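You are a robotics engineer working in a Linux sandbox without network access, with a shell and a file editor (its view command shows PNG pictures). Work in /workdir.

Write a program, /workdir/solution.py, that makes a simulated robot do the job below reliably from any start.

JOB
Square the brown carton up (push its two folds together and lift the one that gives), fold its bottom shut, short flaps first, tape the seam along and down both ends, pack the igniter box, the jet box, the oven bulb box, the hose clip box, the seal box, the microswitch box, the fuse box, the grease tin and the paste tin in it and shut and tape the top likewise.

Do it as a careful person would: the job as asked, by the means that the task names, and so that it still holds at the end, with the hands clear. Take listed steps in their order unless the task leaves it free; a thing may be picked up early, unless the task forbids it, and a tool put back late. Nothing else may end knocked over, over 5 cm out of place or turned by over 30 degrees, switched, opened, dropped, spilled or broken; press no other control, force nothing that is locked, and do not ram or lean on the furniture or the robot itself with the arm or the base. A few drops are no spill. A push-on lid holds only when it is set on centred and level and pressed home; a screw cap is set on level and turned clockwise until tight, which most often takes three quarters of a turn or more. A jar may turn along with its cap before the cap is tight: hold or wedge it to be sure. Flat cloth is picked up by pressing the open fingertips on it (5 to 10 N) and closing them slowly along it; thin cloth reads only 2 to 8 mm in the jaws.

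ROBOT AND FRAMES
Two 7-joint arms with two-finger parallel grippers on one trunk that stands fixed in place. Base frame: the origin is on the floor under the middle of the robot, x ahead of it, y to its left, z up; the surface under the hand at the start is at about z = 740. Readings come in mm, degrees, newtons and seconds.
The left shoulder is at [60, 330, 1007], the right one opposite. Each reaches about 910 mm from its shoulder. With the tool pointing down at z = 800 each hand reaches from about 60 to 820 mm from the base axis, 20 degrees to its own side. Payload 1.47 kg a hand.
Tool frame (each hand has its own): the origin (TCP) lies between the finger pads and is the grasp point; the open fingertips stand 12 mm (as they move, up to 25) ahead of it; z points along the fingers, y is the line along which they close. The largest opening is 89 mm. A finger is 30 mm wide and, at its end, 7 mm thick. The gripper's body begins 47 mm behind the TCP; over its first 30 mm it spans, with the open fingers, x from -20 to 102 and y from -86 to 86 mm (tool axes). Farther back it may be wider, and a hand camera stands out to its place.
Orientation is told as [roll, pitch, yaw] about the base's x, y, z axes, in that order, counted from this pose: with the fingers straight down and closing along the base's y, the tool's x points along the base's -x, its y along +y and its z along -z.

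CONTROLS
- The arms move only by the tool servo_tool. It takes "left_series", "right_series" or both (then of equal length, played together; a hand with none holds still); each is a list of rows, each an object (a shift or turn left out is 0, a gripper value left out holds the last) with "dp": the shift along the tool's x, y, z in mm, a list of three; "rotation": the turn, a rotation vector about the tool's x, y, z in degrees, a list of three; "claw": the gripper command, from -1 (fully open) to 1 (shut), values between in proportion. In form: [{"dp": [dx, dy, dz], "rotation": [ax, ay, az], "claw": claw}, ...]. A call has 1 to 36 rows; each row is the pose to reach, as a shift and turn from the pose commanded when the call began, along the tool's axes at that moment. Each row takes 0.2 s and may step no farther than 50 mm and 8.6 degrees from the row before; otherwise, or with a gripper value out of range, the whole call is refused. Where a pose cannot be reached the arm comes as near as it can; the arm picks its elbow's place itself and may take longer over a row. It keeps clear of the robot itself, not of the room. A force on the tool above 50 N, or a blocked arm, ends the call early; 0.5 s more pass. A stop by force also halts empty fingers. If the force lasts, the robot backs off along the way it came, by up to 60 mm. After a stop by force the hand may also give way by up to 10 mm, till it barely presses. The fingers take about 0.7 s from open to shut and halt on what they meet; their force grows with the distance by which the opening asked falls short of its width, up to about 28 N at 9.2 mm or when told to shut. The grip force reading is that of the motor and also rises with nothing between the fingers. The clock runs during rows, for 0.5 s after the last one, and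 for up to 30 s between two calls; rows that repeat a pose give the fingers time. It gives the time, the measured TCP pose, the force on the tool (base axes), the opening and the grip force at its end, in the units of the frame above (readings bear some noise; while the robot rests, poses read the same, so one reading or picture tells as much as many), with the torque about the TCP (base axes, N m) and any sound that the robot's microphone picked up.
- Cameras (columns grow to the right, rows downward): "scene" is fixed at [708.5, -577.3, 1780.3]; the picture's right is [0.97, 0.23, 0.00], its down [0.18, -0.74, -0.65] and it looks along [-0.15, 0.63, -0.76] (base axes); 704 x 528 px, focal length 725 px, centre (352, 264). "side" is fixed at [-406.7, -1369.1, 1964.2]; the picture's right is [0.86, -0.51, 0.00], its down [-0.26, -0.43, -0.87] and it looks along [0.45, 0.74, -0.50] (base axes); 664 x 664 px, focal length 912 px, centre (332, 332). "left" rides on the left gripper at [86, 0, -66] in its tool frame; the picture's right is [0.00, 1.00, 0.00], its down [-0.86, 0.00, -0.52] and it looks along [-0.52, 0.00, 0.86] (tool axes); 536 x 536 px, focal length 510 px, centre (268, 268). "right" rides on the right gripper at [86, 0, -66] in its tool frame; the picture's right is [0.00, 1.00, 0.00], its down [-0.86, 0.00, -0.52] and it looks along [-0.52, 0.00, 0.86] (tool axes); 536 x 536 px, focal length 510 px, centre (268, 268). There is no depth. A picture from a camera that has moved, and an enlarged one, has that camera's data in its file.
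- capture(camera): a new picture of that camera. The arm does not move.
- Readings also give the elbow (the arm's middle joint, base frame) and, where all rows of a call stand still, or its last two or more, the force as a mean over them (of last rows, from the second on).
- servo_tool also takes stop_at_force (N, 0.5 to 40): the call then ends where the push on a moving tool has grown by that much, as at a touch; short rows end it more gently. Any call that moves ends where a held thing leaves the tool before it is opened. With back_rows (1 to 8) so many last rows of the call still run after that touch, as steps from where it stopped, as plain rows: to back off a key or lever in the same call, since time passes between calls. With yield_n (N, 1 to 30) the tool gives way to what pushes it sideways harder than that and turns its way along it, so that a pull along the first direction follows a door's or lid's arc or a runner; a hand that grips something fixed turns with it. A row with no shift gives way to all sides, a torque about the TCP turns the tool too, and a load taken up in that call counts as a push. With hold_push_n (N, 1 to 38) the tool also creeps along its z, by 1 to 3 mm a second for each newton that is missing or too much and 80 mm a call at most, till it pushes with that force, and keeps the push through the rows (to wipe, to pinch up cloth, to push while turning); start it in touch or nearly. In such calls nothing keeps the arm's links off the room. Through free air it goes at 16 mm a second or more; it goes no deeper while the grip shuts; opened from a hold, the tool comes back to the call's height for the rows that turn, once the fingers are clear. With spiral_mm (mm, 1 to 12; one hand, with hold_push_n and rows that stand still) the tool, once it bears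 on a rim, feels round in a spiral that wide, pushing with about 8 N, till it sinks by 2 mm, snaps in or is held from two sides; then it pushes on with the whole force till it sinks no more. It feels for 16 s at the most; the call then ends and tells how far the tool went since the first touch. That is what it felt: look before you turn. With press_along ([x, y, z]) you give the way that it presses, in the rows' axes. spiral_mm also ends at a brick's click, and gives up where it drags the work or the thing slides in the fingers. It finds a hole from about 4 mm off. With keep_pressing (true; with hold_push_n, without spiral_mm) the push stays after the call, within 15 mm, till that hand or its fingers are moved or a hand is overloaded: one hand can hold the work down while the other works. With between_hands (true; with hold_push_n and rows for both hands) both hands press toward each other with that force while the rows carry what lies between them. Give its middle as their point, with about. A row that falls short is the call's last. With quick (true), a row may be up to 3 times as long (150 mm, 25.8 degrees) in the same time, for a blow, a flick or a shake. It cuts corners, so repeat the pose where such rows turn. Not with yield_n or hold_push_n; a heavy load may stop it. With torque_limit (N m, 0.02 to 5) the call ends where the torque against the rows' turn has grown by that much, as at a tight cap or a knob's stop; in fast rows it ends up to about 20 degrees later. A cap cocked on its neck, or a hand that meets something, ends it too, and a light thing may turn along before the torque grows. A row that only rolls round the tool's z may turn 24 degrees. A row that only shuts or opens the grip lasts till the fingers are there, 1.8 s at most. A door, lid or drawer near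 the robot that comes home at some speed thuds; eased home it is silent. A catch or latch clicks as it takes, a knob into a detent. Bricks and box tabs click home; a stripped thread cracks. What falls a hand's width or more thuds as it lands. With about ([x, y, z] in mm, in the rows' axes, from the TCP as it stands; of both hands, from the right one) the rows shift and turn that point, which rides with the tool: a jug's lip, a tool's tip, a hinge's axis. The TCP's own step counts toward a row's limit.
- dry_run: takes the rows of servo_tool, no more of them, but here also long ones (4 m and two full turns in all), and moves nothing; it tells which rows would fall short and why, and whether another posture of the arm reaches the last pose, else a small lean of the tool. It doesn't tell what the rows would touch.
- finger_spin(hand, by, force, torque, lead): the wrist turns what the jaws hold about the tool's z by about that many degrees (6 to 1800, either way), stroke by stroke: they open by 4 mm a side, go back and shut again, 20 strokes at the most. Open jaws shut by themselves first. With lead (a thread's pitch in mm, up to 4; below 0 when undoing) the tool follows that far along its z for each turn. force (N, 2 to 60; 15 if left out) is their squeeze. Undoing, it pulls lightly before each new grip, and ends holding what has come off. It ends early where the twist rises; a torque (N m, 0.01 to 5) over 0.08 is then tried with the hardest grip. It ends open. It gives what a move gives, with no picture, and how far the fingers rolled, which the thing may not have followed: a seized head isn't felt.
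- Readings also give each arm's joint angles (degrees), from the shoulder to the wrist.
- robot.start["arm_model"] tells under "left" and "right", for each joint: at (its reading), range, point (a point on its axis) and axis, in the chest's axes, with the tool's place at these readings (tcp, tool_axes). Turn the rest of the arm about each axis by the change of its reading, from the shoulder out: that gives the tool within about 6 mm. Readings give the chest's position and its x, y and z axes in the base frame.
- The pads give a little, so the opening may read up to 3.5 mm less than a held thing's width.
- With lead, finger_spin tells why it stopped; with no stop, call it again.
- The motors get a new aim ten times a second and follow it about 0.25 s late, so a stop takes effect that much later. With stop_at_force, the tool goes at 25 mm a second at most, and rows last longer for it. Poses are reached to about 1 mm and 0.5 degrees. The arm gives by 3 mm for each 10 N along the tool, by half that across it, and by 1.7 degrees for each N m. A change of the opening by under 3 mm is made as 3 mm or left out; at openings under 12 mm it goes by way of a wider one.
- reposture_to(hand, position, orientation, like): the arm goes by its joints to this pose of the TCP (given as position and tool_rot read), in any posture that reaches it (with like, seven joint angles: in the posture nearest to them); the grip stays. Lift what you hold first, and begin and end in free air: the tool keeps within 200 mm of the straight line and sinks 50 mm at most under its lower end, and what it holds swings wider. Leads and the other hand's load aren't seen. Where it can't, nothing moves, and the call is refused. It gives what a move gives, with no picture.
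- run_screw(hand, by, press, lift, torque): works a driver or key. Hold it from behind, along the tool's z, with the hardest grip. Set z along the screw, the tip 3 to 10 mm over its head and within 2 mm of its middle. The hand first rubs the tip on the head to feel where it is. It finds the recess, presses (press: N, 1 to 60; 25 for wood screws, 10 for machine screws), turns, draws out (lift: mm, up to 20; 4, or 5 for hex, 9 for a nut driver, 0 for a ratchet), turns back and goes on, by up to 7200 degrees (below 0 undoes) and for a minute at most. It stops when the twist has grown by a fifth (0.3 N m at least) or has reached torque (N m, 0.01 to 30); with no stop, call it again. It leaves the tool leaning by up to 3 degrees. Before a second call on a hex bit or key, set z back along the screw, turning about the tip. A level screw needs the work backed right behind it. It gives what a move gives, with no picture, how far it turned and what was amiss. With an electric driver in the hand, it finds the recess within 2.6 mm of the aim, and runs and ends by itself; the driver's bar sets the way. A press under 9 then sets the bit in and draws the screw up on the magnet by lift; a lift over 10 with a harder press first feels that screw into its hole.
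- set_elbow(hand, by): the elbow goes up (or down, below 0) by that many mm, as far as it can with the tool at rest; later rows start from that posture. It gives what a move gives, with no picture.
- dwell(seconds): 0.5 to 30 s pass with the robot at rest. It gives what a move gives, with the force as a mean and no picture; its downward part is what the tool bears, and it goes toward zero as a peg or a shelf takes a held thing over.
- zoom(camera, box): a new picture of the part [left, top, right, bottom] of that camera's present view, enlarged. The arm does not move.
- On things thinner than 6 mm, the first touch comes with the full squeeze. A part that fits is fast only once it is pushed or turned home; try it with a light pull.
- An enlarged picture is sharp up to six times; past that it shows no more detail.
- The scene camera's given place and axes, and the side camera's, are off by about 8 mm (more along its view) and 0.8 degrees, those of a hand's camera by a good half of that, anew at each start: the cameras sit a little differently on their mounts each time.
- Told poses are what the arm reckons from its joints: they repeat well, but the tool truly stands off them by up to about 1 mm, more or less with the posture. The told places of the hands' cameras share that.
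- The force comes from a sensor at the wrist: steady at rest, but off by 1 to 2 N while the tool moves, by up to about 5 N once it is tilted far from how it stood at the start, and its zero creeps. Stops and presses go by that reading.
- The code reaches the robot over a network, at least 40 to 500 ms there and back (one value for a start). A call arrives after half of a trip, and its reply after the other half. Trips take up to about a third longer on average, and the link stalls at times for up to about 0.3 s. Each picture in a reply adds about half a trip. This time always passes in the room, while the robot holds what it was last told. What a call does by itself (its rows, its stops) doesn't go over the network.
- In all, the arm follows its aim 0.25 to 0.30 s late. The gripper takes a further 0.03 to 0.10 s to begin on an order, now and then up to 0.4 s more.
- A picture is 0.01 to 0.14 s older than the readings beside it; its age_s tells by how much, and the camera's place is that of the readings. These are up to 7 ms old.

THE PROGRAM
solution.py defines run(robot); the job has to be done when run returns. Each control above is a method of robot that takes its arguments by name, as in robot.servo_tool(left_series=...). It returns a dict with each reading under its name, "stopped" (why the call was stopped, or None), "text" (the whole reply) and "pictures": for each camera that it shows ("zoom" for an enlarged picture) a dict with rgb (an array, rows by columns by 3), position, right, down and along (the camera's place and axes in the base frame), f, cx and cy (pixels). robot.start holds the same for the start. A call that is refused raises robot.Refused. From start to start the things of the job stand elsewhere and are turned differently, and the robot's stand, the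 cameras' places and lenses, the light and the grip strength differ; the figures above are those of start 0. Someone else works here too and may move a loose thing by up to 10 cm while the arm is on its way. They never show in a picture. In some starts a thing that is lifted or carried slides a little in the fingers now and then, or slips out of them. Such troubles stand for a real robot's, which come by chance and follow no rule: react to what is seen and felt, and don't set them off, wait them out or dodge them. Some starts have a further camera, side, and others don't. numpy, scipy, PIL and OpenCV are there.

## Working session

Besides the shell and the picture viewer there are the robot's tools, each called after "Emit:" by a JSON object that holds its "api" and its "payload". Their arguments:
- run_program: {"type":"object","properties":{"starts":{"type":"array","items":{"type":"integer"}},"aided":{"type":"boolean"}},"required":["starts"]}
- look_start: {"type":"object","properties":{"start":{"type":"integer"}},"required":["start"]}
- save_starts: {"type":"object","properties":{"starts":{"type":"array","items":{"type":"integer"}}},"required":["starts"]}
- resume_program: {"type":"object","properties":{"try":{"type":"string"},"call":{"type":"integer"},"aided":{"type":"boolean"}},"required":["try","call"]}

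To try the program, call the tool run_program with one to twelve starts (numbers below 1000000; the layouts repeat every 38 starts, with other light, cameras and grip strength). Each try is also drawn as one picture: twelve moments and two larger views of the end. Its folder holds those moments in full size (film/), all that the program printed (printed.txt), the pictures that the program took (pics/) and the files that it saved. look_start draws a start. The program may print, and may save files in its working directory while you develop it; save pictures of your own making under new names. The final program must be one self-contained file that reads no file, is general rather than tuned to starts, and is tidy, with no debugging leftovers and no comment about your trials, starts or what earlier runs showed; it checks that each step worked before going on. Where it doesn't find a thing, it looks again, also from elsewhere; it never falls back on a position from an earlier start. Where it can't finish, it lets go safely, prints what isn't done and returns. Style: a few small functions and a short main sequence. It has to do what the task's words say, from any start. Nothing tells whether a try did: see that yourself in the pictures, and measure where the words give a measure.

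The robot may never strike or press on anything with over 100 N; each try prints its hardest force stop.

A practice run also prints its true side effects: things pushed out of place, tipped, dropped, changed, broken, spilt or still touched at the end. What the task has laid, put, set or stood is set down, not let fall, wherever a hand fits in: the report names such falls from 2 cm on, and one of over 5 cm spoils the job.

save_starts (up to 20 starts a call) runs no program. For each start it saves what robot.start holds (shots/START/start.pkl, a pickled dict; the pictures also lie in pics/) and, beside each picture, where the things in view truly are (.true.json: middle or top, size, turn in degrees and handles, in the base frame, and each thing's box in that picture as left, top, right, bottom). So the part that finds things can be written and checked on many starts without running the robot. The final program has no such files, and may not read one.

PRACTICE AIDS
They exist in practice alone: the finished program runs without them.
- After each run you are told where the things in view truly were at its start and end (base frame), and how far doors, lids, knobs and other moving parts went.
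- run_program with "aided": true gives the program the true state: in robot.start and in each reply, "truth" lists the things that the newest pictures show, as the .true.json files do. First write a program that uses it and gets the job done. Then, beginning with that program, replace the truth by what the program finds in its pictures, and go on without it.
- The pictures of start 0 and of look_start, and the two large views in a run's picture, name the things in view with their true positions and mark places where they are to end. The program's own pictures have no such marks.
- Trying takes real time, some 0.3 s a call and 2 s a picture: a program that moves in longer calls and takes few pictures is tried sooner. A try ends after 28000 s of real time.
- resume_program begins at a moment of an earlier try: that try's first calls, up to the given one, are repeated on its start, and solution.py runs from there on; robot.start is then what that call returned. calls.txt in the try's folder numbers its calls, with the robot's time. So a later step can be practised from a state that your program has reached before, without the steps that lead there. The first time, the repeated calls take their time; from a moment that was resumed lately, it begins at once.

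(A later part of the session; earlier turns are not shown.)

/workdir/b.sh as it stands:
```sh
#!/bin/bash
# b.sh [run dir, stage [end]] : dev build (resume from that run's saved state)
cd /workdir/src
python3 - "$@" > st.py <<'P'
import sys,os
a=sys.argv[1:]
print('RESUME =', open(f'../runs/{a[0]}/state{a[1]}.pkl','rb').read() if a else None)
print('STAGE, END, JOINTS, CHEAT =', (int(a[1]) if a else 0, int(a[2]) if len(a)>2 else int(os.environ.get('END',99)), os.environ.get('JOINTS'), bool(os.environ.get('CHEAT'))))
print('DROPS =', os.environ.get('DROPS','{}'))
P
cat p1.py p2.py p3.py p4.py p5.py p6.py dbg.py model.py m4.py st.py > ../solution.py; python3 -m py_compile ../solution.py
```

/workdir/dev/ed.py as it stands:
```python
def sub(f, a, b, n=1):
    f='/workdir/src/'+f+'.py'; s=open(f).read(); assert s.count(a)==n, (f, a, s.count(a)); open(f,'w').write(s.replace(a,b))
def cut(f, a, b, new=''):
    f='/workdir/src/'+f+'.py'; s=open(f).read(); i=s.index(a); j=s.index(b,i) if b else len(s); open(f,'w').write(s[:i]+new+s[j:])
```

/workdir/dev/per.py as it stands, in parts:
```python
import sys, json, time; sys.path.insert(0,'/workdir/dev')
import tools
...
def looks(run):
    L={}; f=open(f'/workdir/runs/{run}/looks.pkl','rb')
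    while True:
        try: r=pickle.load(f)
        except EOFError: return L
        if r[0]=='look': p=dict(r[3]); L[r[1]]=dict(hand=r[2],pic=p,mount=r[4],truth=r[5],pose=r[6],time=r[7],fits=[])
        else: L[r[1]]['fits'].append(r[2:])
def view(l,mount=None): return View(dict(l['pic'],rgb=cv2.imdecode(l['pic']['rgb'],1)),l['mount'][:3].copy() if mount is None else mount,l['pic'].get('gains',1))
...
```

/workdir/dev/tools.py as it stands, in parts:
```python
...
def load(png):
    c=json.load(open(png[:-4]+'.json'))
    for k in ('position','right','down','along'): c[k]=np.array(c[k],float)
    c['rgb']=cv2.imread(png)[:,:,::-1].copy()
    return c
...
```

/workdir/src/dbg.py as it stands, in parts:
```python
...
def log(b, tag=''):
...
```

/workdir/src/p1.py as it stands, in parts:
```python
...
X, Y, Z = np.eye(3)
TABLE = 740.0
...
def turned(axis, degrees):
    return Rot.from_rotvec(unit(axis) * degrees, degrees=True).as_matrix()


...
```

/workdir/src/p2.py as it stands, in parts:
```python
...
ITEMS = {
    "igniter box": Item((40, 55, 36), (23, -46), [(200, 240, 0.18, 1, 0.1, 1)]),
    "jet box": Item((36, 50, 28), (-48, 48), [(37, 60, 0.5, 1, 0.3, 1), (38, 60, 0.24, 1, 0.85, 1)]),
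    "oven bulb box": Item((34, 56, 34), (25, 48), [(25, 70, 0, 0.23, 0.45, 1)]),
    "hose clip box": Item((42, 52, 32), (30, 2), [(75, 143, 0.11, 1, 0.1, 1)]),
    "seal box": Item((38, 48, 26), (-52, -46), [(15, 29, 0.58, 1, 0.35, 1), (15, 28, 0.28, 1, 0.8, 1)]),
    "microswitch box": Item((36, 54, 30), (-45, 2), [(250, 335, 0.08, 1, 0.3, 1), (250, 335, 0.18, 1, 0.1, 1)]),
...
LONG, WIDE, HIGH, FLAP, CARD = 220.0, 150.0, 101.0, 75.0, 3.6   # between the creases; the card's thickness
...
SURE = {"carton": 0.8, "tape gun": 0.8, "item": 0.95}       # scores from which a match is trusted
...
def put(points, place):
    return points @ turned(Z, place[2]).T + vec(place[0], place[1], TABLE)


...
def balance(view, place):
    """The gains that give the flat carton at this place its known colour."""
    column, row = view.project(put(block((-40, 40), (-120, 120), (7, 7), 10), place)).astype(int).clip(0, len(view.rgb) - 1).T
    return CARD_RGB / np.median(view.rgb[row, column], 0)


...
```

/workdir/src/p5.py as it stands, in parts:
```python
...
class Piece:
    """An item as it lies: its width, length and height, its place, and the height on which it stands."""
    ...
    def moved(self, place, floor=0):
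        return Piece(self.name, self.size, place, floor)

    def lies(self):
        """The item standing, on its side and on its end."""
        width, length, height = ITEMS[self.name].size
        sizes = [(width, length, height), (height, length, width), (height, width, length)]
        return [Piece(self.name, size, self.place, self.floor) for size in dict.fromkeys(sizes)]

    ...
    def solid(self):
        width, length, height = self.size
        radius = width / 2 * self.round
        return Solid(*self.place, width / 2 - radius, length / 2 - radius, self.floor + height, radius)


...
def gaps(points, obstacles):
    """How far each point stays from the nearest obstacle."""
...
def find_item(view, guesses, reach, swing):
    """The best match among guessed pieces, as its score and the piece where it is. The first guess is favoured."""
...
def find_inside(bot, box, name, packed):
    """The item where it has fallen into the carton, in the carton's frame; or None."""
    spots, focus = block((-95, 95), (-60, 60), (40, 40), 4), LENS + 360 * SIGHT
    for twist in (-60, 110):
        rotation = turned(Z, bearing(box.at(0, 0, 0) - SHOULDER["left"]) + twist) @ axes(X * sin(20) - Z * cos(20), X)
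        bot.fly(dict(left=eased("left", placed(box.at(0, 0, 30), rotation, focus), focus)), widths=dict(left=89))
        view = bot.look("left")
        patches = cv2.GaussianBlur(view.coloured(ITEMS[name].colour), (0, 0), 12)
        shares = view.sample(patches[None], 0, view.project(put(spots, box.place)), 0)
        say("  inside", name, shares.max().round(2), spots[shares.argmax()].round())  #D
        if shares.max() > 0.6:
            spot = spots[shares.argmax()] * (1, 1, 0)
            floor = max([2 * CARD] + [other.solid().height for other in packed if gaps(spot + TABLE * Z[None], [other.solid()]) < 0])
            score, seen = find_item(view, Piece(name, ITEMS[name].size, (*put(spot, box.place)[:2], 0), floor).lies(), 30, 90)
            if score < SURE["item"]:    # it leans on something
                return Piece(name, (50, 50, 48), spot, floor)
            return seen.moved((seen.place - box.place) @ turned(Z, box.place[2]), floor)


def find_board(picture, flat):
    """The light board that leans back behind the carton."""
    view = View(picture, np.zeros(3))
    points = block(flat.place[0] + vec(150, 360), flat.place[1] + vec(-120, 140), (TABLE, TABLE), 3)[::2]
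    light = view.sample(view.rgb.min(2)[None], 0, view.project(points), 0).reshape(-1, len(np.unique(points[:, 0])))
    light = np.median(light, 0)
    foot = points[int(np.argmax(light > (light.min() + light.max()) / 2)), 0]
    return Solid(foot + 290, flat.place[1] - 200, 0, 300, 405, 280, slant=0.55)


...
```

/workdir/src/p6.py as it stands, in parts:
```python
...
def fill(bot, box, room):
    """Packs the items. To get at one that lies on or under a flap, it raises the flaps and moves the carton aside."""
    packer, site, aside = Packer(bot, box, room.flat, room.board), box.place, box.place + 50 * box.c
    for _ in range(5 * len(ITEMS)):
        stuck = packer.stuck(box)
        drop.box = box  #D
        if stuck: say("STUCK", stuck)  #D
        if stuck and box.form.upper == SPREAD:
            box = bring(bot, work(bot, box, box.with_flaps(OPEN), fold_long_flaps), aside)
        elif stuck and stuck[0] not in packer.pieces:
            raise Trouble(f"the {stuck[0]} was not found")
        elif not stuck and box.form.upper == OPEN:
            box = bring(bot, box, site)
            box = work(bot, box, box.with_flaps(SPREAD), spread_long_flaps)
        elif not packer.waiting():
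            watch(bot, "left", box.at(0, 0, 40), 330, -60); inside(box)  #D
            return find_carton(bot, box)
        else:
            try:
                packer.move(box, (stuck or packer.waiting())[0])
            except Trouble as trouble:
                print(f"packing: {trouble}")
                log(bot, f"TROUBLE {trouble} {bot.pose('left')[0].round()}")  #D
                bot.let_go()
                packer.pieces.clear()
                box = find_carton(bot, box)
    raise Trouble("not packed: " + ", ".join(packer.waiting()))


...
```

```bash
cd /workdir && python3 - <<'E'
import sys; sys.path.insert(0,'/workdir/dev')
from ed import *
sub('p2','(15, 28, 0.28, 1, 0.8, 1)','(15, 28, 0.28, 1, 0.68, 1)')
sub('p2','(38, 60, 0.24, 1, 0.85, 1)','(38, 60, 0.24, 1, 0.72, 1)')
cut('p5','        if shares.max() > 0.6:','def find_board(','''        spot = spots[shares.argmax()] * (1, 1, 0)
        floor = max([2 * CARD] + [other.solid().height for other in packed if gaps(spot + TABLE * Z[None], [other.solid()]) < 0])
        score, seen = find_item(view, Piece(name, ITEMS[name].size, (*put(spot, box.place)[:2], 0), floor).lies(), 30, 90)
        if shares.max() > 0.5 and score > SURE["item"]:
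            return seen.moved((seen.place - box.place) @ turned(Z, box.place[2]), floor)
        if shares.max() > 0.65:     # it leans on something
            return Piece(name, (50, 50, 48), spot, floor)


''')
E
python3 - <<'E'
import pickle,sys; sys.path.insert(0,'/workdir/dev')
from per import *
for run in ('046_start10','046_start27','046_start8'):
    L=looks(run); l=L[2]; g=balance(view(l),l['fits'][0][3])
    for k in range(7):
        try: S=pickle.load(open(f'/workdir/runs/{run}/state{k}.pkl','rb'))
        except Exception: continue
        S['gains']=dict(left=g,right=1); pickle.dump(S,open(f'/workdir/runs/{run}/state{k}.pkl','wb'))
E
sed -i 's/for _ in range(5 \* len(ITEMS)):/for _ in range(4 * len(ITEMS)):/' src/p6.py; DROPS='{1:-175,3:-128,5:-60,7:-160,9:-10,11:-145}' END=5 ./b.sh 046_start10 4 5
cat > dev/pk.sh <<'E'
grep -E "TROUBLE|STUCK|inside|other slot|poor|high way|  down |  in |short F|rest|STOP|room -" $1/log.txt | sed -E 's/ERR-\S+ \S+ \S+ |F \S+ \| \S+ //g; s/stopped in row.*//; s/(back|front)_t=-6[01] ?//g; s/\([0-9]+, .*\)//; s/ +/ /g' | cut -c1-110 | head -${2:-70} | tr '\n' '|'
E
chmod +x dev/pk.sh
```

```text
(no output)
```

Emit:
{"api": "resume_program", "payload": {"try": "046_start10", "call": 242, "aided": true}}

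```text
start 10: the program ran to its end; ended at 1483 s after 444 calls; force stops 3, the hardest at 60 N; side effects: spare bulb was dropped, not set down; spare igniter was dropped, not set down; spare switch was dropped, not set down; spare grease was dropped, not set down; igniter box was let fall 16 cm into its place; oven bulb box was let fall 16 cm into its place; picture: runs/054_start10/film.png
truly, at the start (base frame, mm): brown carton middle [475.0, 241.0, 742.0], turned -56.0 degrees; igniter box middle [373.0, 541.0, 758.0], turned 139.0 degrees; brown carton inside top [438.0, 216.0, 818.0], turned -56.0 degrees; jet box middle [661.0, 504.0, 754.0], turned 71.0 degrees; oven bulb box middle [477.0, 520.0, 757.0], turned -101.0 degrees; hose clip box middle [437.0, 449.0, 756.0], turned 121.0 degrees; seal box middle [740.0, 272.0, 753.0], turned -63.0 degrees; microswitch box middle [643.0, 428.0, 755.0], turned 9.0 degrees; fuse box middle [555.0, 469.0, 752.0], turned 72.0 degrees; grease tin middle [657.0, 334.0, 756.0], turned 117.0 degrees; paste tin middle [782.0, 442.0, 756.0], turned -151.0 degrees; brown carton back bottom flap middle [484.0, 67.0, 751.0], turned to 0.0 degrees (shut 90.0, open 0.0); brown carton left top flap middle [526.0, 317.0, 748.0], turned to 0.0 degrees (shut 90.0, open 0.0); brown carton left wall middle [456.0, 270.0, 748.0], turned to 2.0 degrees (shut 90.0, open 0.0); brown carton front bottom flap middle [401.0, 191.0, 742.0], turned to 0.0 degrees (shut 90.0, open 0.0); brown carton back wall middle [558.0, 116.0, 751.0], turned to 178.0 degrees (shut 90.0, open 0.0)
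truly, at the end (base frame, mm): brown carton middle [516.0, 179.0, 792.0], turned -1.0 degrees; igniter box middle [524.0, 86.0, 764.0], turned 90.0 degrees; jet box middle [563.0, 151.0, 761.0], turned 90.0 degrees; oven bulb box middle [508.0, 150.0, 762.0], turned -89.0 degrees; hose clip box middle [529.0, 149.0, 794.0], turned 91.0 degrees; seal box middle [526.0, 96.0, 797.0], turned 90.0 degrees; microswitch box middle [454.0, 92.0, 762.0], turned 77.0 degrees; fuse box middle [522.0, 149.0, 823.0], turned -92.0 degrees; grease tin middle [467.0, 78.0, 799.0], turned -31.0 degrees; paste tin middle [527.0, 109.0, 826.0], turned 130.0 degrees; brown carton front top flap middle [517.0, 188.0, 880.0], turned to -13.0 degrees (shut 90.0, open 0.0); brown carton left top flap middle [438.0, 104.0, 857.0], turned to 61.3 degrees (shut 90.0, open 0.0); brown carton right top flap middle [591.0, 101.0, 848.0], turned to 76.8 degrees (shut 90.0, open 0.0); brown carton back top flap middle [517.0, 19.0, 881.0], turned to -9.1 degrees (shut 90.0, open 0.0); brown carton left wall middle [405.0, 104.0, 792.0], turned to 88.9 degrees (shut 90.0, open 0.0); checked tea towel middle [655.0, -330.0, 761.0], its own corners [[511.0, -330.0, 741.0], [667.0, -394.0, 741.0], [753.0, -266.0, 741.0], [618.0, -287.0, 744.0]], 22% lying open
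truly, parts that move: brown carton back bottom flap turns from 90 (shut) to 0 (open) degrees: 0 at the start, 0 to 90.3 on the way, 90.2 at the end; brown carton left top flap turns from 90 (shut) to 0 (open) degrees: 0 at the start, 0 to 105.6 on the way, 61.3 at the end; brown carton left wall turns from 90 (shut) to 0 (open) degrees: 2 at the start, 2 to 88.9 on the way, 88.9 at the end; brown carton front bottom flap turns from 90 (shut) to 0 (open) degrees: 0 at the start, 0 to 90.3 on the way, 90.1 at the end; brown carton back wall turns from 90 (shut) to 0 (open) degrees: 178 at the start, 91.1 to 178 on the way, 91.1 at the end; brown carton front top flap turns from 90 (shut) to 0 (open) degrees: 0.4 at the start, -104.5 to 3.5 on the way, -13 at the end; brown carton right top flap turns from 90 (shut) to 0 (open) degrees: 0.3 at the start, 0.3 to 132.4 on the way, 76.8 at the end; brown carton back top flap turns from 90 (shut) to 0 (open) degrees: 0.5 at the start, -104.3 to 7.4 on the way, -9.1 at the end
packing: dropped at [  18. -169.  211.]
packing: dropped at [  18. -108.  211.]
packing: dropped at [ 14. -47. 209.]
packing: dropped at [ -31. -241.  107.]
packing: dropped at [ 39.   4. 206.]
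packing: dropped at [  34. -127.  209.]
packing: the paste tin did not go into its slot
fold_long_flaps: stopped in row 28 (right hand): the force on the tool passed its limit at 57 N (the readings are from after the stop); the commanded pose is now the measured one
fold_long_flaps: stopped in row 29 (right hand): the force on the tool passed its limit at 60 N (the readings are from after the stop); the commanded pose is now the measured one
fold_long_flaps: stopped in row 29 (right hand): the force on the tool passed its limit at 57 N (the readings are from after the stop); the commanded pose is now the measured one
Stopped, because the carton did not take the form that it should have. Not done: fold its top shut, tape its top
```

```bash
cd /workdir && dev/pk.sh runs/054_start10
```

```text
#582 spread rest |#617 TROUBLE dropped at [ 18. -169. 211.] [489. 300. 951.] heard: thud| inside igniter box 0.0 [-95. -60. 40.]| inside igniter box 0.0 [-95. -60. 40.]| high way| high way|#750 down -0 54.3 |#778 TROUBLE dropped at [ 18. -108. 211.] [482. 238. 951.] | inside igniter box 0.97 [-12. 14. 40.]| other slot jet box [-48. -47.] 7 11|#835 down -3 49.1 | other slot oven bulb box [ 18. -47.] 7 11|#864 TROUBLE dropped at [ 14. -47. 209.] [481. 177. 949.] heard: thud| inside oven bulb box 0.9 [ 0. -48. 40.]| other slot hose clip box [-12. -47.] 41 15|#923 down -1 51.3 |#949 TROUBLE dropped at [ -31. -241. 107.] [544. 367. 847.] | inside seal box 0.0 [-95. -60. 40.]| inside seal box 0.0 [-95. -60. 40.]| other slot seal box [-12. 6.] 47 16|#1024 down -3 47.2 | other slot microswitch box [48. 47.] 7 16|#1052 TROUBLE dropped at [ 39. 4. 206.] [452. 129. 946.] heard: thud| inside microswitch box 0.85 [59. 6. 40.]| other slot fuse box [ 0. -47.] 73 88|#1110 down -1 45.6 | other slot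 grease tin [42. 0.] 37 108|#1138 TROUBLE dropped at [ 34. -127. 209.] [469. 259. 949.] | inside grease tin 0.91 [51. 14. 40.]|#1192 down 0 44.0 | other slot paste tin [ 48. -33.] 41 168|#1220 down 39 44.0 |#1232 down -0 44.0 |#1235 TROUBLE the paste tin did not go into its slot [587. 445. 826.] | inside paste tin 0.38 [ 20. -25. 40.]| inside paste tin 0.42 [ 63. -10. 40.]| other slot paste tin [-12. -6.] 73 172|#1294 down -4 43.5 | in igniter box [-10. 17. 6.] 90| in jet box [-45. -46. 7.] (-48, 48) 0| in oven bulb box [ 8. -47. 5.] 4| in hose clip box [-12. -46. 38.] 4| in seal box [-12. 7. 44.] (-52, -46) 0| in microswitch box [61. 10. 7.] (-45, 2) 0| in fuse box [ -4. -46. 71.] 4| in grease tin [50. 20. 43.] (-7, -1) 87| in paste tin [-12. -5. 70.] 1|#1341 short left_t=104 right_t=132 |#1348 short rest left_t=61 right_t=77 |#1385 STOP front_t=4 back_t=7 left_t=61 right_t=77 stops so far: 1, the hardest at 57 N |#1385 TROUBLE |#1421 STOP back_t=7 front_t=4 right_t=77 left_t=61 stops so far: 2, the hardest at 60 N |#1421 TROUBLE |#1456 STOP back_t=7 front_t=4 left_t=61 right_t=77 stops so far: 3, the hardest at 60 N |#1456 TROUBLE |#1471 TROUBLE FINAL the carton did not take the form that it should have front_t=-13 left_t=61 right_t=77 back|
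```

```bash
cd /workdir && wc -l src/*.py && cat src/p5.py
```

```text
   67 src/dbg.py
   17 src/m1.py
   59 src/m2.py
   18 src/m3.py
   10 src/m4.py
    1 src/model.py
  394 src/p1.py
  251 src/p2.py
  196 src/p3.py
  178 src/p4.py
  321 src/p5.py
  106 src/p6.py
    3 src/st.py
 1621 total

# ---------------------------------------------------------------- packing

TRANSIT = TABLE + 250

# An obstacle that stands on the table. It is rounded by radius, and leans away from the robot by slant mm a mm.
Solid = collections.namedtuple("Solid", "x y yaw half_x half_y height radius slant", defaults=(0, 0))


class Piece:
    """An item as it lies: its width, length and height, its place, and the height on which it stands."""

    def __init__(self, name, size, place, floor=0):
        self.name, self.size, self.place, self.floor = name, size, vec(*place), floor
        self.round = "tin" in name and size == ITEMS[name].size
        self.rolling = "tin" in name and not self.round
        self.grip_height = size[2] - (26 if self.rolling else 14)

    def moved(self, place, floor=0):
        return Piece(self.name, self.size, place, floor)

    def lies(self):
        """The item standing, on its side and on its end."""
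        width, length, height = ITEMS[self.name].size
        sizes = [(width, length, height), (height, length, width), (height, width, length)]
        return [Piece(self.name, size, self.place, self.floor) for size in dict.fromkeys(sizes)]

    def shape(self):
        width, length, height = self.size
        if self.round:
            prisms = [drum(0, width / 2, 21), drum(23 * Z, width / 2, height - 23)]
        elif self.rolling:
            prisms = [drum(-width / 2 * Z, length / 2, width)[..., ::-1] + height / 2 * Z]
        else:
            prisms = [slab(vec(-width / 2, -length / 2, 0), width * X, length * Y, height * Z)]
        return [prism + self.floor * Z for prism in prisms]

    def solid(self):
        width, length, height = self.size
        radius = width / 2 * self.round
        return Solid(*self.place, width / 2 - radius, length / 2 - radius, self.floor + height, radius)


@functools.lru_cache
def hand_points(width):
    """Points all through a hand that is opened to width, in its tool frame."""
    half, end, knuckle = width / 2, tip(width), np.interp(width, [0, 44, 58, 89], [51, 71, 76, 86])
    finger = np.r_[block((-15, 15), (half, half + 7), (end - 9, end), 8),
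                   block((-15, 15), (half, half + 13), (end - 40, end - 9), 8),
                   block((-15, 15), (half, knuckle), (-75, -45), 40)]
    return np.r_[finger, finger * (1, -1, 1), block((-38, 38), (-51, 51), (-330, -85), 40),
                 block((-58, 0), (-25, 25), (-125, -85), 60), block((0, 110), (-20, 20), (-103, -68), 40)]


def gaps(points, obstacles):
    """How far each point stays from the nearest obstacle."""
    x, y, yaw, half_x, half_y, height, radius, slant = np.array(obstacles).T[..., None]
    dx, dy, dz = points[:, 0] - x - slant * (points[:, 2] - TABLE), points[:, 1] - y, points[:, 2] - TABLE
    u, v = abs(dx * cos(yaw) + dy * sin(yaw)) - half_x, abs(dy * cos(yaw) - dx * sin(yaw)) - half_y
    aside = np.hypot(u.clip(0), v.clip(0)) + np.maximum(u, v).clip(None, 0) - radius
    return np.maximum(aside, dz - height).min(0)


class Grasp:
    """The left hand round an item, with its camera turned by side from the item's width, and leaning toward it."""

    def __init__(self, piece, side, lean=0, play=13):
        self.side, self.lean, self.play = side, lean, play
        self.size = piece.size[side % 180 == 0]
        self.direct = lean == 0 and self.size == piece.size[1]
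        camera = heading(piece.place[2] + side)
        self.pose = placed(put((piece.grip_height + abs(lean) / 8) * Z, piece.place),
                           axes(camera * sin(lean) - Z * cos(lean), camera), tip(self.size) * Z)

    def on(self, piece):
        return Grasp(piece, self.side, self.lean, self.play)

    def room(self, obstacles):
        """How far the hand stays from all obstacles, up to 10 mm; far below 0 where the arm cannot take the pose."""
        twisted, outward = swing_twist("left", self.pose)
        distance = np.linalg.norm((self.pose[0] - SHOULDER["left"])[:2])
        straight_wrist = self.pose[1][:, 2] @ heading(outward) > sin(distance / 9 - 35)
        if stretch("left", shifted(self.pose, 40 * Z)) > REACH or abs(twisted[6] - outward) > 140 or straight_wrist:
            return -1000
        return min(10, gaps(self.pose[0] + hand_points(self.size + self.play) @ self.pose[1].T, obstacles).min())


def best_grasp(piece, obstacles):
    """The roomiest grasp, by preference one that is upright and on the item's length, as the carton needs it."""
    grasps = [Grasp(piece, side, lean, play) for side in range(0, 360, 30 if piece.round else 90)
              for lean in range(-24, 45, 4) for play in (13, 8)]
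    return max(grasps, key=lambda g: min(g.room(obstacles), 6) + 3 * g.direct + g.play / 2.5 - abs(g.lean) / 20)


def free_place(piece, grasp, obstacles, ground):
    """Where an item held in an awkward grasp can be set down and taken anew; ground outlines safe table."""
    spots = block((300, 800), (-100, 600), (TABLE, TABLE), 20)[::2]
    spots = spots[[cv2.pointPolygonTest(ground, spot[:2], True) > 12 for spot in spots]]
    best = -np.inf, piece
    appeal = gaps(spots, obstacles).clip(None, 75) - np.linalg.norm(spots[:, :2] - (580, piece.place[1]), axis=1) / 10
    for spot in spots[np.argsort(-appeal)][:120]:
        for yaw in piece.place[2] + np.array(sorted(range(-180, 180, 30), key=abs)):
            there = piece.moved((*spot[:2], yaw))
            if abs(np.cross(unit(spot - SHOULDER["left"]), grasp.on(there).pose[1][:, 2])[2]) > 0.3:
                continue    # a lean to the side would twist the arm
            room = min(grasp.on(there).room(obstacles), max(Grasp(there, side).room(obstacles) for side in (0, 180)),
                       gaps(spot[None], obstacles)[0] - 36)
            if room >= 10:
                return there
            best = max(best, (room, there), key=lambda pair: pair[0])
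    say("poor free place", best[0])  #D
    return best[1]


def slot_pose(box, piece):
    """The left hand's pose that stands an item, placed in the carton's frame, there; tilted to clear the rim."""
    (a, c, _), length = piece.place, piece.size[1]
    camera, roll, pitch = -box.c if c > 20 else box.c, 0.28 * a, 9 * (abs(c) < 20 and piece.floor < 20)
    rotation = turned(box.c, -roll) @ axes(camera * sin(pitch) - Z * cos(pitch), camera)
    return placed(box.at(a, c, piece.floor + length / 2 * sin(abs(roll)) + pitch / 3), rotation,
                  (tip(length) + piece.grip_height) * Z)


def free_slot(piece, packed):
    """The item in its slot, in the carton's frame. Where something lies in the slot, another is chosen."""
    (width, length, height), own = piece.size, ITEMS[piece.name].slot
    solids = [Solid(0, 0, 0, LONG, WIDE, 2 * CARD)] + [other.solid() for other in packed]
    sole, best = block((-length / 2, length / 2), (-width / 2, width / 2), (TABLE, TABLE), 6), (np.inf,)
    for a, c in [own, *itertools.product(range(-48, 49, 6), (-47, -40, -33, -12, -6, 0, 6, 12, 33, 40, 47))]:
        heights = np.max([solid.height * (gaps(sole + (a, c, 0), [solid]) < 1) for solid in solids], 0)
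        there, top = piece.moved((a, c, 90), heights.max()), heights.max() + height
        firm = cv2.pointPolygonTest(cv2.convexHull(np.float32(sole[heights > there.floor - 5, :2])), (0, 0), True)
        under_flap = (FLAP - np.hypot(LONG / 2 - abs(a) - length / 2, max(0, HIGH - top))) * (top > 38)
        pose = slot_pose(Carton(np.zeros(3), FLAT), there)
        room = gaps(pose[0] + hand_points(length) @ pose[1].T, solids).min()
        cost = (np.hypot(a - own[0], c - own[1]) / 10 + there.floor / 5 + 4 * max(0, 5 - firm) + 4 * max(0, under_flap)
                + 2 * max(0, -room) + 10 * max(0, top - 90))
        if cost < best[0] - 3:
            best = cost, there
    if tuple(best[1].place[:2]) != own: say("  other slot", piece.name, best[1].place[:2], round(best[1].floor), round(best[0]))  #D
    return best[1]


def way_over(start, goal, box, obstacles):
    """The stations from one pose of the left hand to another. The way is low, and enters the carton from its left."""
    def over(point, rotation, height):
        return above(dict(left=(point * (1, 1, 0), rotation)), start[0][2] + height)

    loaded = np.r_[hand_points(44), block((-35, 35), (-35, 35), (0, start[0][2] - TABLE), 70)]
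    gate, rest = over(*goal, 70), [dict(left=goal)]
    if box.covers(goal[0]):
        a = (goal[0] - box.at(0, 0, 0)) @ box.a
        gate, rest[:0] = over(box.at(a, -250, 0), goal[1], 70), [over(box.at(a, -190, 0), goal[1], 168), over(*goal, 168)]
    for detour in ([], *([over(box.at(a, -250, 0), start[1], 70)] for a in (-100, -230))):
        way = [over(*start, 70), *detour, gate]
        if all(gaps(p + loaded @ r.T, obstacles).min() > 0 for p, r in route(way[0], way[1:], 30, 10)["left"]):
            return way + rest
    say("  high way")  #D
    return [over(*start, 215), over(*goal, 215), dict(left=goal)]


def pick_up(bot, grasp):
    bot.move(dict(left=shifted(grasp.pose, 32 * Z)), step=20, widths=dict(left=grasp.size + grasp.play))
    bot.approach(dict(left=grasp.pose), newtons=6)
    bot.grip("left", grasp.size - 5)
    log(bot, f"picked {bot.opening('left')} {bot.last['left_grasp_force']}")  #D
    if abs(bot.opening("left") - grasp.size) > 2.5:
        bot.grip("left", grasp.size + grasp.play)
        raise Trouble("the fingers did not close on the item")
    bot.carrying = "left"
    bot.move(dict(left=shifted(grasp.pose, 40 * Z)), step=12)


def lower(bot, stations):
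    """Carries an item through the stations and down till it stands; tells how far above the last one that is."""
    goal = stations[-1]["left"]
    drop(bot, stations)  #D
    bot.move(*stations[:-1], dict(left=shifted(goal, 60 * Z)), step=22)
    bot.move(dict(left=shifted(goal, -4 * Z)), step=5, stop_at_force=3)
    log(bot, f"  down {bot.pose('left')[0][2] - goal[0][2]:.0f} {bot.opening('left')}")  #D
    return bot.pose("left")[0][2] - goal[0][2]


def release(bot, opening):
    bot.carrying = None
    bot.grip("left", opening)
    bot.move(dict(left=shifted(bot.aim["left"], 45 * Z)), step=20)


def find_item(view, guesses, reach, swing):
    """The best match among guessed pieces, as its score and the piece where it is. The first guess is favoured."""
    found = []
    for guess in guesses:
        match = view.find(guess.shape(), ITEMS[guess.name].colour, guess.place, reach, swing * (not guess.round))
        found.append((match.score - 0.06 * bool(found), guess.moved(match.place, guess.floor)))
    best = max(found, key=lambda pair: pair[0])
    judge(best[1].name, Match(best[0], best[1].place), None if best[1].size == ITEMS[best[1].name].size else (0, best[1].size))  #D
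    return best


def find_inside(bot, box, name, packed):
    """The item where it has fallen into the carton, in the carton's frame; or None."""
    spots, focus = block((-95, 95), (-60, 60), (40, 40), 4), LENS + 360 * SIGHT
    for twist in (-60, 110):
        rotation = turned(Z, bearing(box.at(0, 0, 0) - SHOULDER["left"]) + twist) @ axes(X * sin(20) - Z * cos(20), X)
        bot.fly(dict(left=eased("left", placed(box.at(0, 0, 30), rotation, focus), focus)), widths=dict(left=89))
        view = bot.look("left")
        patches = cv2.GaussianBlur(view.coloured(ITEMS[name].colour), (0, 0), 12)
        shares = view.sample(patches[None], 0, view.project(put(spots, box.place)), 0)
        say("  inside", name, shares.max().round(2), spots[shares.argmax()].round())  #D
        spot = spots[shares.argmax()] * (1, 1, 0)
        floor = max([2 * CARD] + [other.solid().height for other in packed if gaps(spot + TABLE * Z[None], [other.solid()]) < 0])
        score, seen = find_item(view, Piece(name, ITEMS[name].size, (*put(spot, box.place)[:2], 0), floor).lies(), 30, 90)
        if shares.max() > 0.5 and score > SURE["item"]:
            return seen.moved((seen.place - box.place) @ turned(Z, box.place[2]), floor)
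        if shares.max() > 0.65:     # it leans on something
            return Piece(name, (50, 50, 48), spot, floor)


def find_board(picture, flat):
    """The light board that leans back behind the carton."""
    view = View(picture, np.zeros(3))
    points = block(flat.place[0] + vec(150, 360), flat.place[1] + vec(-120, 140), (TABLE, TABLE), 3)[::2]
    light = view.sample(view.rgb.min(2)[None], 0, view.project(points), 0).reshape(-1, len(np.unique(points[:, 0])))
    light = np.median(light, 0)
    foot = points[int(np.argmax(light > (light.min() + light.max()) / 2)), 0]
    return Solid(foot + 290, flat.place[1] - 200, 0, 300, 405, 280, slant=0.55)


def carton_solids(box):
    body, flaps = Solid(*box.place, HALF_LONG + 5, HALF_WIDE + 5, 182), Solid(*box.place, HALF_LONG + 5, 150, 150)
    return [body, flaps] if box.form.upper == SPREAD else [body]


class Packer:
    """Knows where each item is: among the pieces on the table, or among those packed, in the carton's frame."""

    def __init__(self, bot, box, flat, board):
        self.bot, self.flat, self.pieces, self.packed = bot, flat, {}, []
        self.bounds, self.spread = [board], carton_solids(box.with_flaps(SPREAD))
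        self.survey(box)
        corners = [flat.at(a, c, 0)[:2] for a in (-126, 126) for c in (-185, 0)]
        self.ground = cv2.convexHull(np.float32(corners + [piece.place[:2] for piece in self.pieces.values()]))
        self.bounds += [Solid(500, max(465, self.ground[..., 1].max() + 72) + 500, 0, 900, 500, 900),   # the wall
                        Solid(self.ground[..., 0].min() - 580, 0, 0, 500, 900, 1)]                      # beyond the table

    def waiting(self):
        return [name for name in ITEMS if all(piece.name != name for piece in self.packed)]

    def missing(self):
        return [name for name in self.waiting() if name not in self.pieces]

    def survey(self, box):
        """Looks over the table round the carton till no item is missing."""
        for distance, twist, lies, doubt in ((430, -70, 1, 0), (400, -120, 3, 0), (480, -25, 3, 0.05)):
            for forward, leftward in ((-60, 300), (200, 300), (200, 90), (-130, 120), (320, 280), (20, 140)):
                if not self.missing():
                    return
                guess = vec(np.clip(self.flat.place[0] + forward, 430, 800), min(400, self.flat.place[1] + leftward), 0)
                view = watch(self.bot, "left", put(15 * Z, guess), distance, twist)
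                view.barred = self.bounds + carton_solids(box)[:1]
                found = [find_item(view, Piece(name, ITEMS[name].size, guess).lies()[:lies], 170, 90) for name in self.missing()]
                for score, piece in sorted(found, key=lambda pair: -pair[0]):
                    in_view = np.linalg.norm(view.project(put(15 * Z, piece.place)) - view.centre) < 225
                    alone = all(np.hypot(*(piece.place - other.place)[:2]) > 25 for other in self.pieces.values())
                    if score > SURE["item"] - doubt and in_view and alone:
                        self.pieces[piece.name] = piece

    def look_closer(self, name):
        """Measures an item and its neighbours from above it; tells whether it lies as was thought."""
        view, before = self.bot.look("left"), self.pieces[name]
        view.barred = self.bounds
        for other in list(self.pieces.values()):
            if other is not before and np.hypot(*(other.place - before.place)[:2]) < 90:
                score, seen = find_item(view, [other], 6, 5)
                self.pieces[other.name] = seen if score > SURE["item"] else other
        score, seen = find_item(view, [before], 10, 10)
        if score < SURE["item"]:
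            score, seen = find_item(view, before.lies(), 90, 90)
        self.pieces[name], change = seen, seen.place - before.place
        same = seen.size == before.size and np.hypot(*change[:2]) < 12 and abs(wrap(change[2], 180)) < 12
        if score < SURE["item"] - 0.2 * same:
            raise Trouble(f"the {name} is no longer where it was")
        return same

    def stuck(self, box):
        """Looks for the missing items; returns those that spread flaps hide or keep the hand from."""
        if self.missing() and self.missing()[0] == self.waiting()[0]:
            self.packed += filter(None, [find_inside(self.bot, box, self.missing()[0], self.packed)])
        self.survey(box)
        near = [piece for piece in self.pieces.values() if gaps(put(0 * Z, piece.place)[None], self.spread) < 100]
        return self.missing() + [piece.name for piece in near if best_grasp(piece, self.spread).room(self.spread) < 0]

    def move(self, box, name):
        """Takes an item to its slot, or to a free place if it cannot go straight in."""
        bot, piece = self.bot, self.pieces[name]
        obstacles = carton_solids(box) + self.bounds + [other.solid() for other in self.pieces.values() if other is not piece]
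        grasp = best_grasp(piece, obstacles)
        say(name, "side", grasp.side, "lean", grasp.lean, "play", grasp.play, "room %.0f" % grasp.room(obstacles))  #D
        inward = grasp.direct and box.form.upper == SPREAD
        there = free_slot(piece, self.packed) if inward else free_place(piece, grasp, obstacles + self.spread, self.ground)
        goal = slot_pose(box, there) if inward else grasp.on(there).pose
        bot.fly(above(dict(left=grasp.pose), TRANSIT), dict(left=grasp.pose), *way_over(grasp.pose, goal, box, obstacles),
                widths=dict(left=grasp.size + grasp.play))
        bot.move(above(dict(left=grasp.pose), TABLE + 150))
        if self.look_closer(name):
            grasp = grasp.on(self.pieces.pop(name))
            stations = way_over(grasp.pose, goal, box, obstacles)
            pick_up(bot, grasp)
            short = lower(bot, stations)
            if inward and short > 12:   # something lies in the slot: the item goes back
                self.packed.append(Piece("", (*piece.size[:2], there.floor + short), there.place))
                lower(bot, [*stations[-2::-1], dict(left=grasp.pose)])
                release(bot, grasp.size + grasp.play)
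                raise Trouble(f"the {name} did not go into its slot")
            release(bot, grasp.size + (5 if inward else grasp.play))
            if inward:
                self.packed.append(there)
            else:
                self.pieces[name] = there
        bot.lift("left", height=TRANSIT)
```

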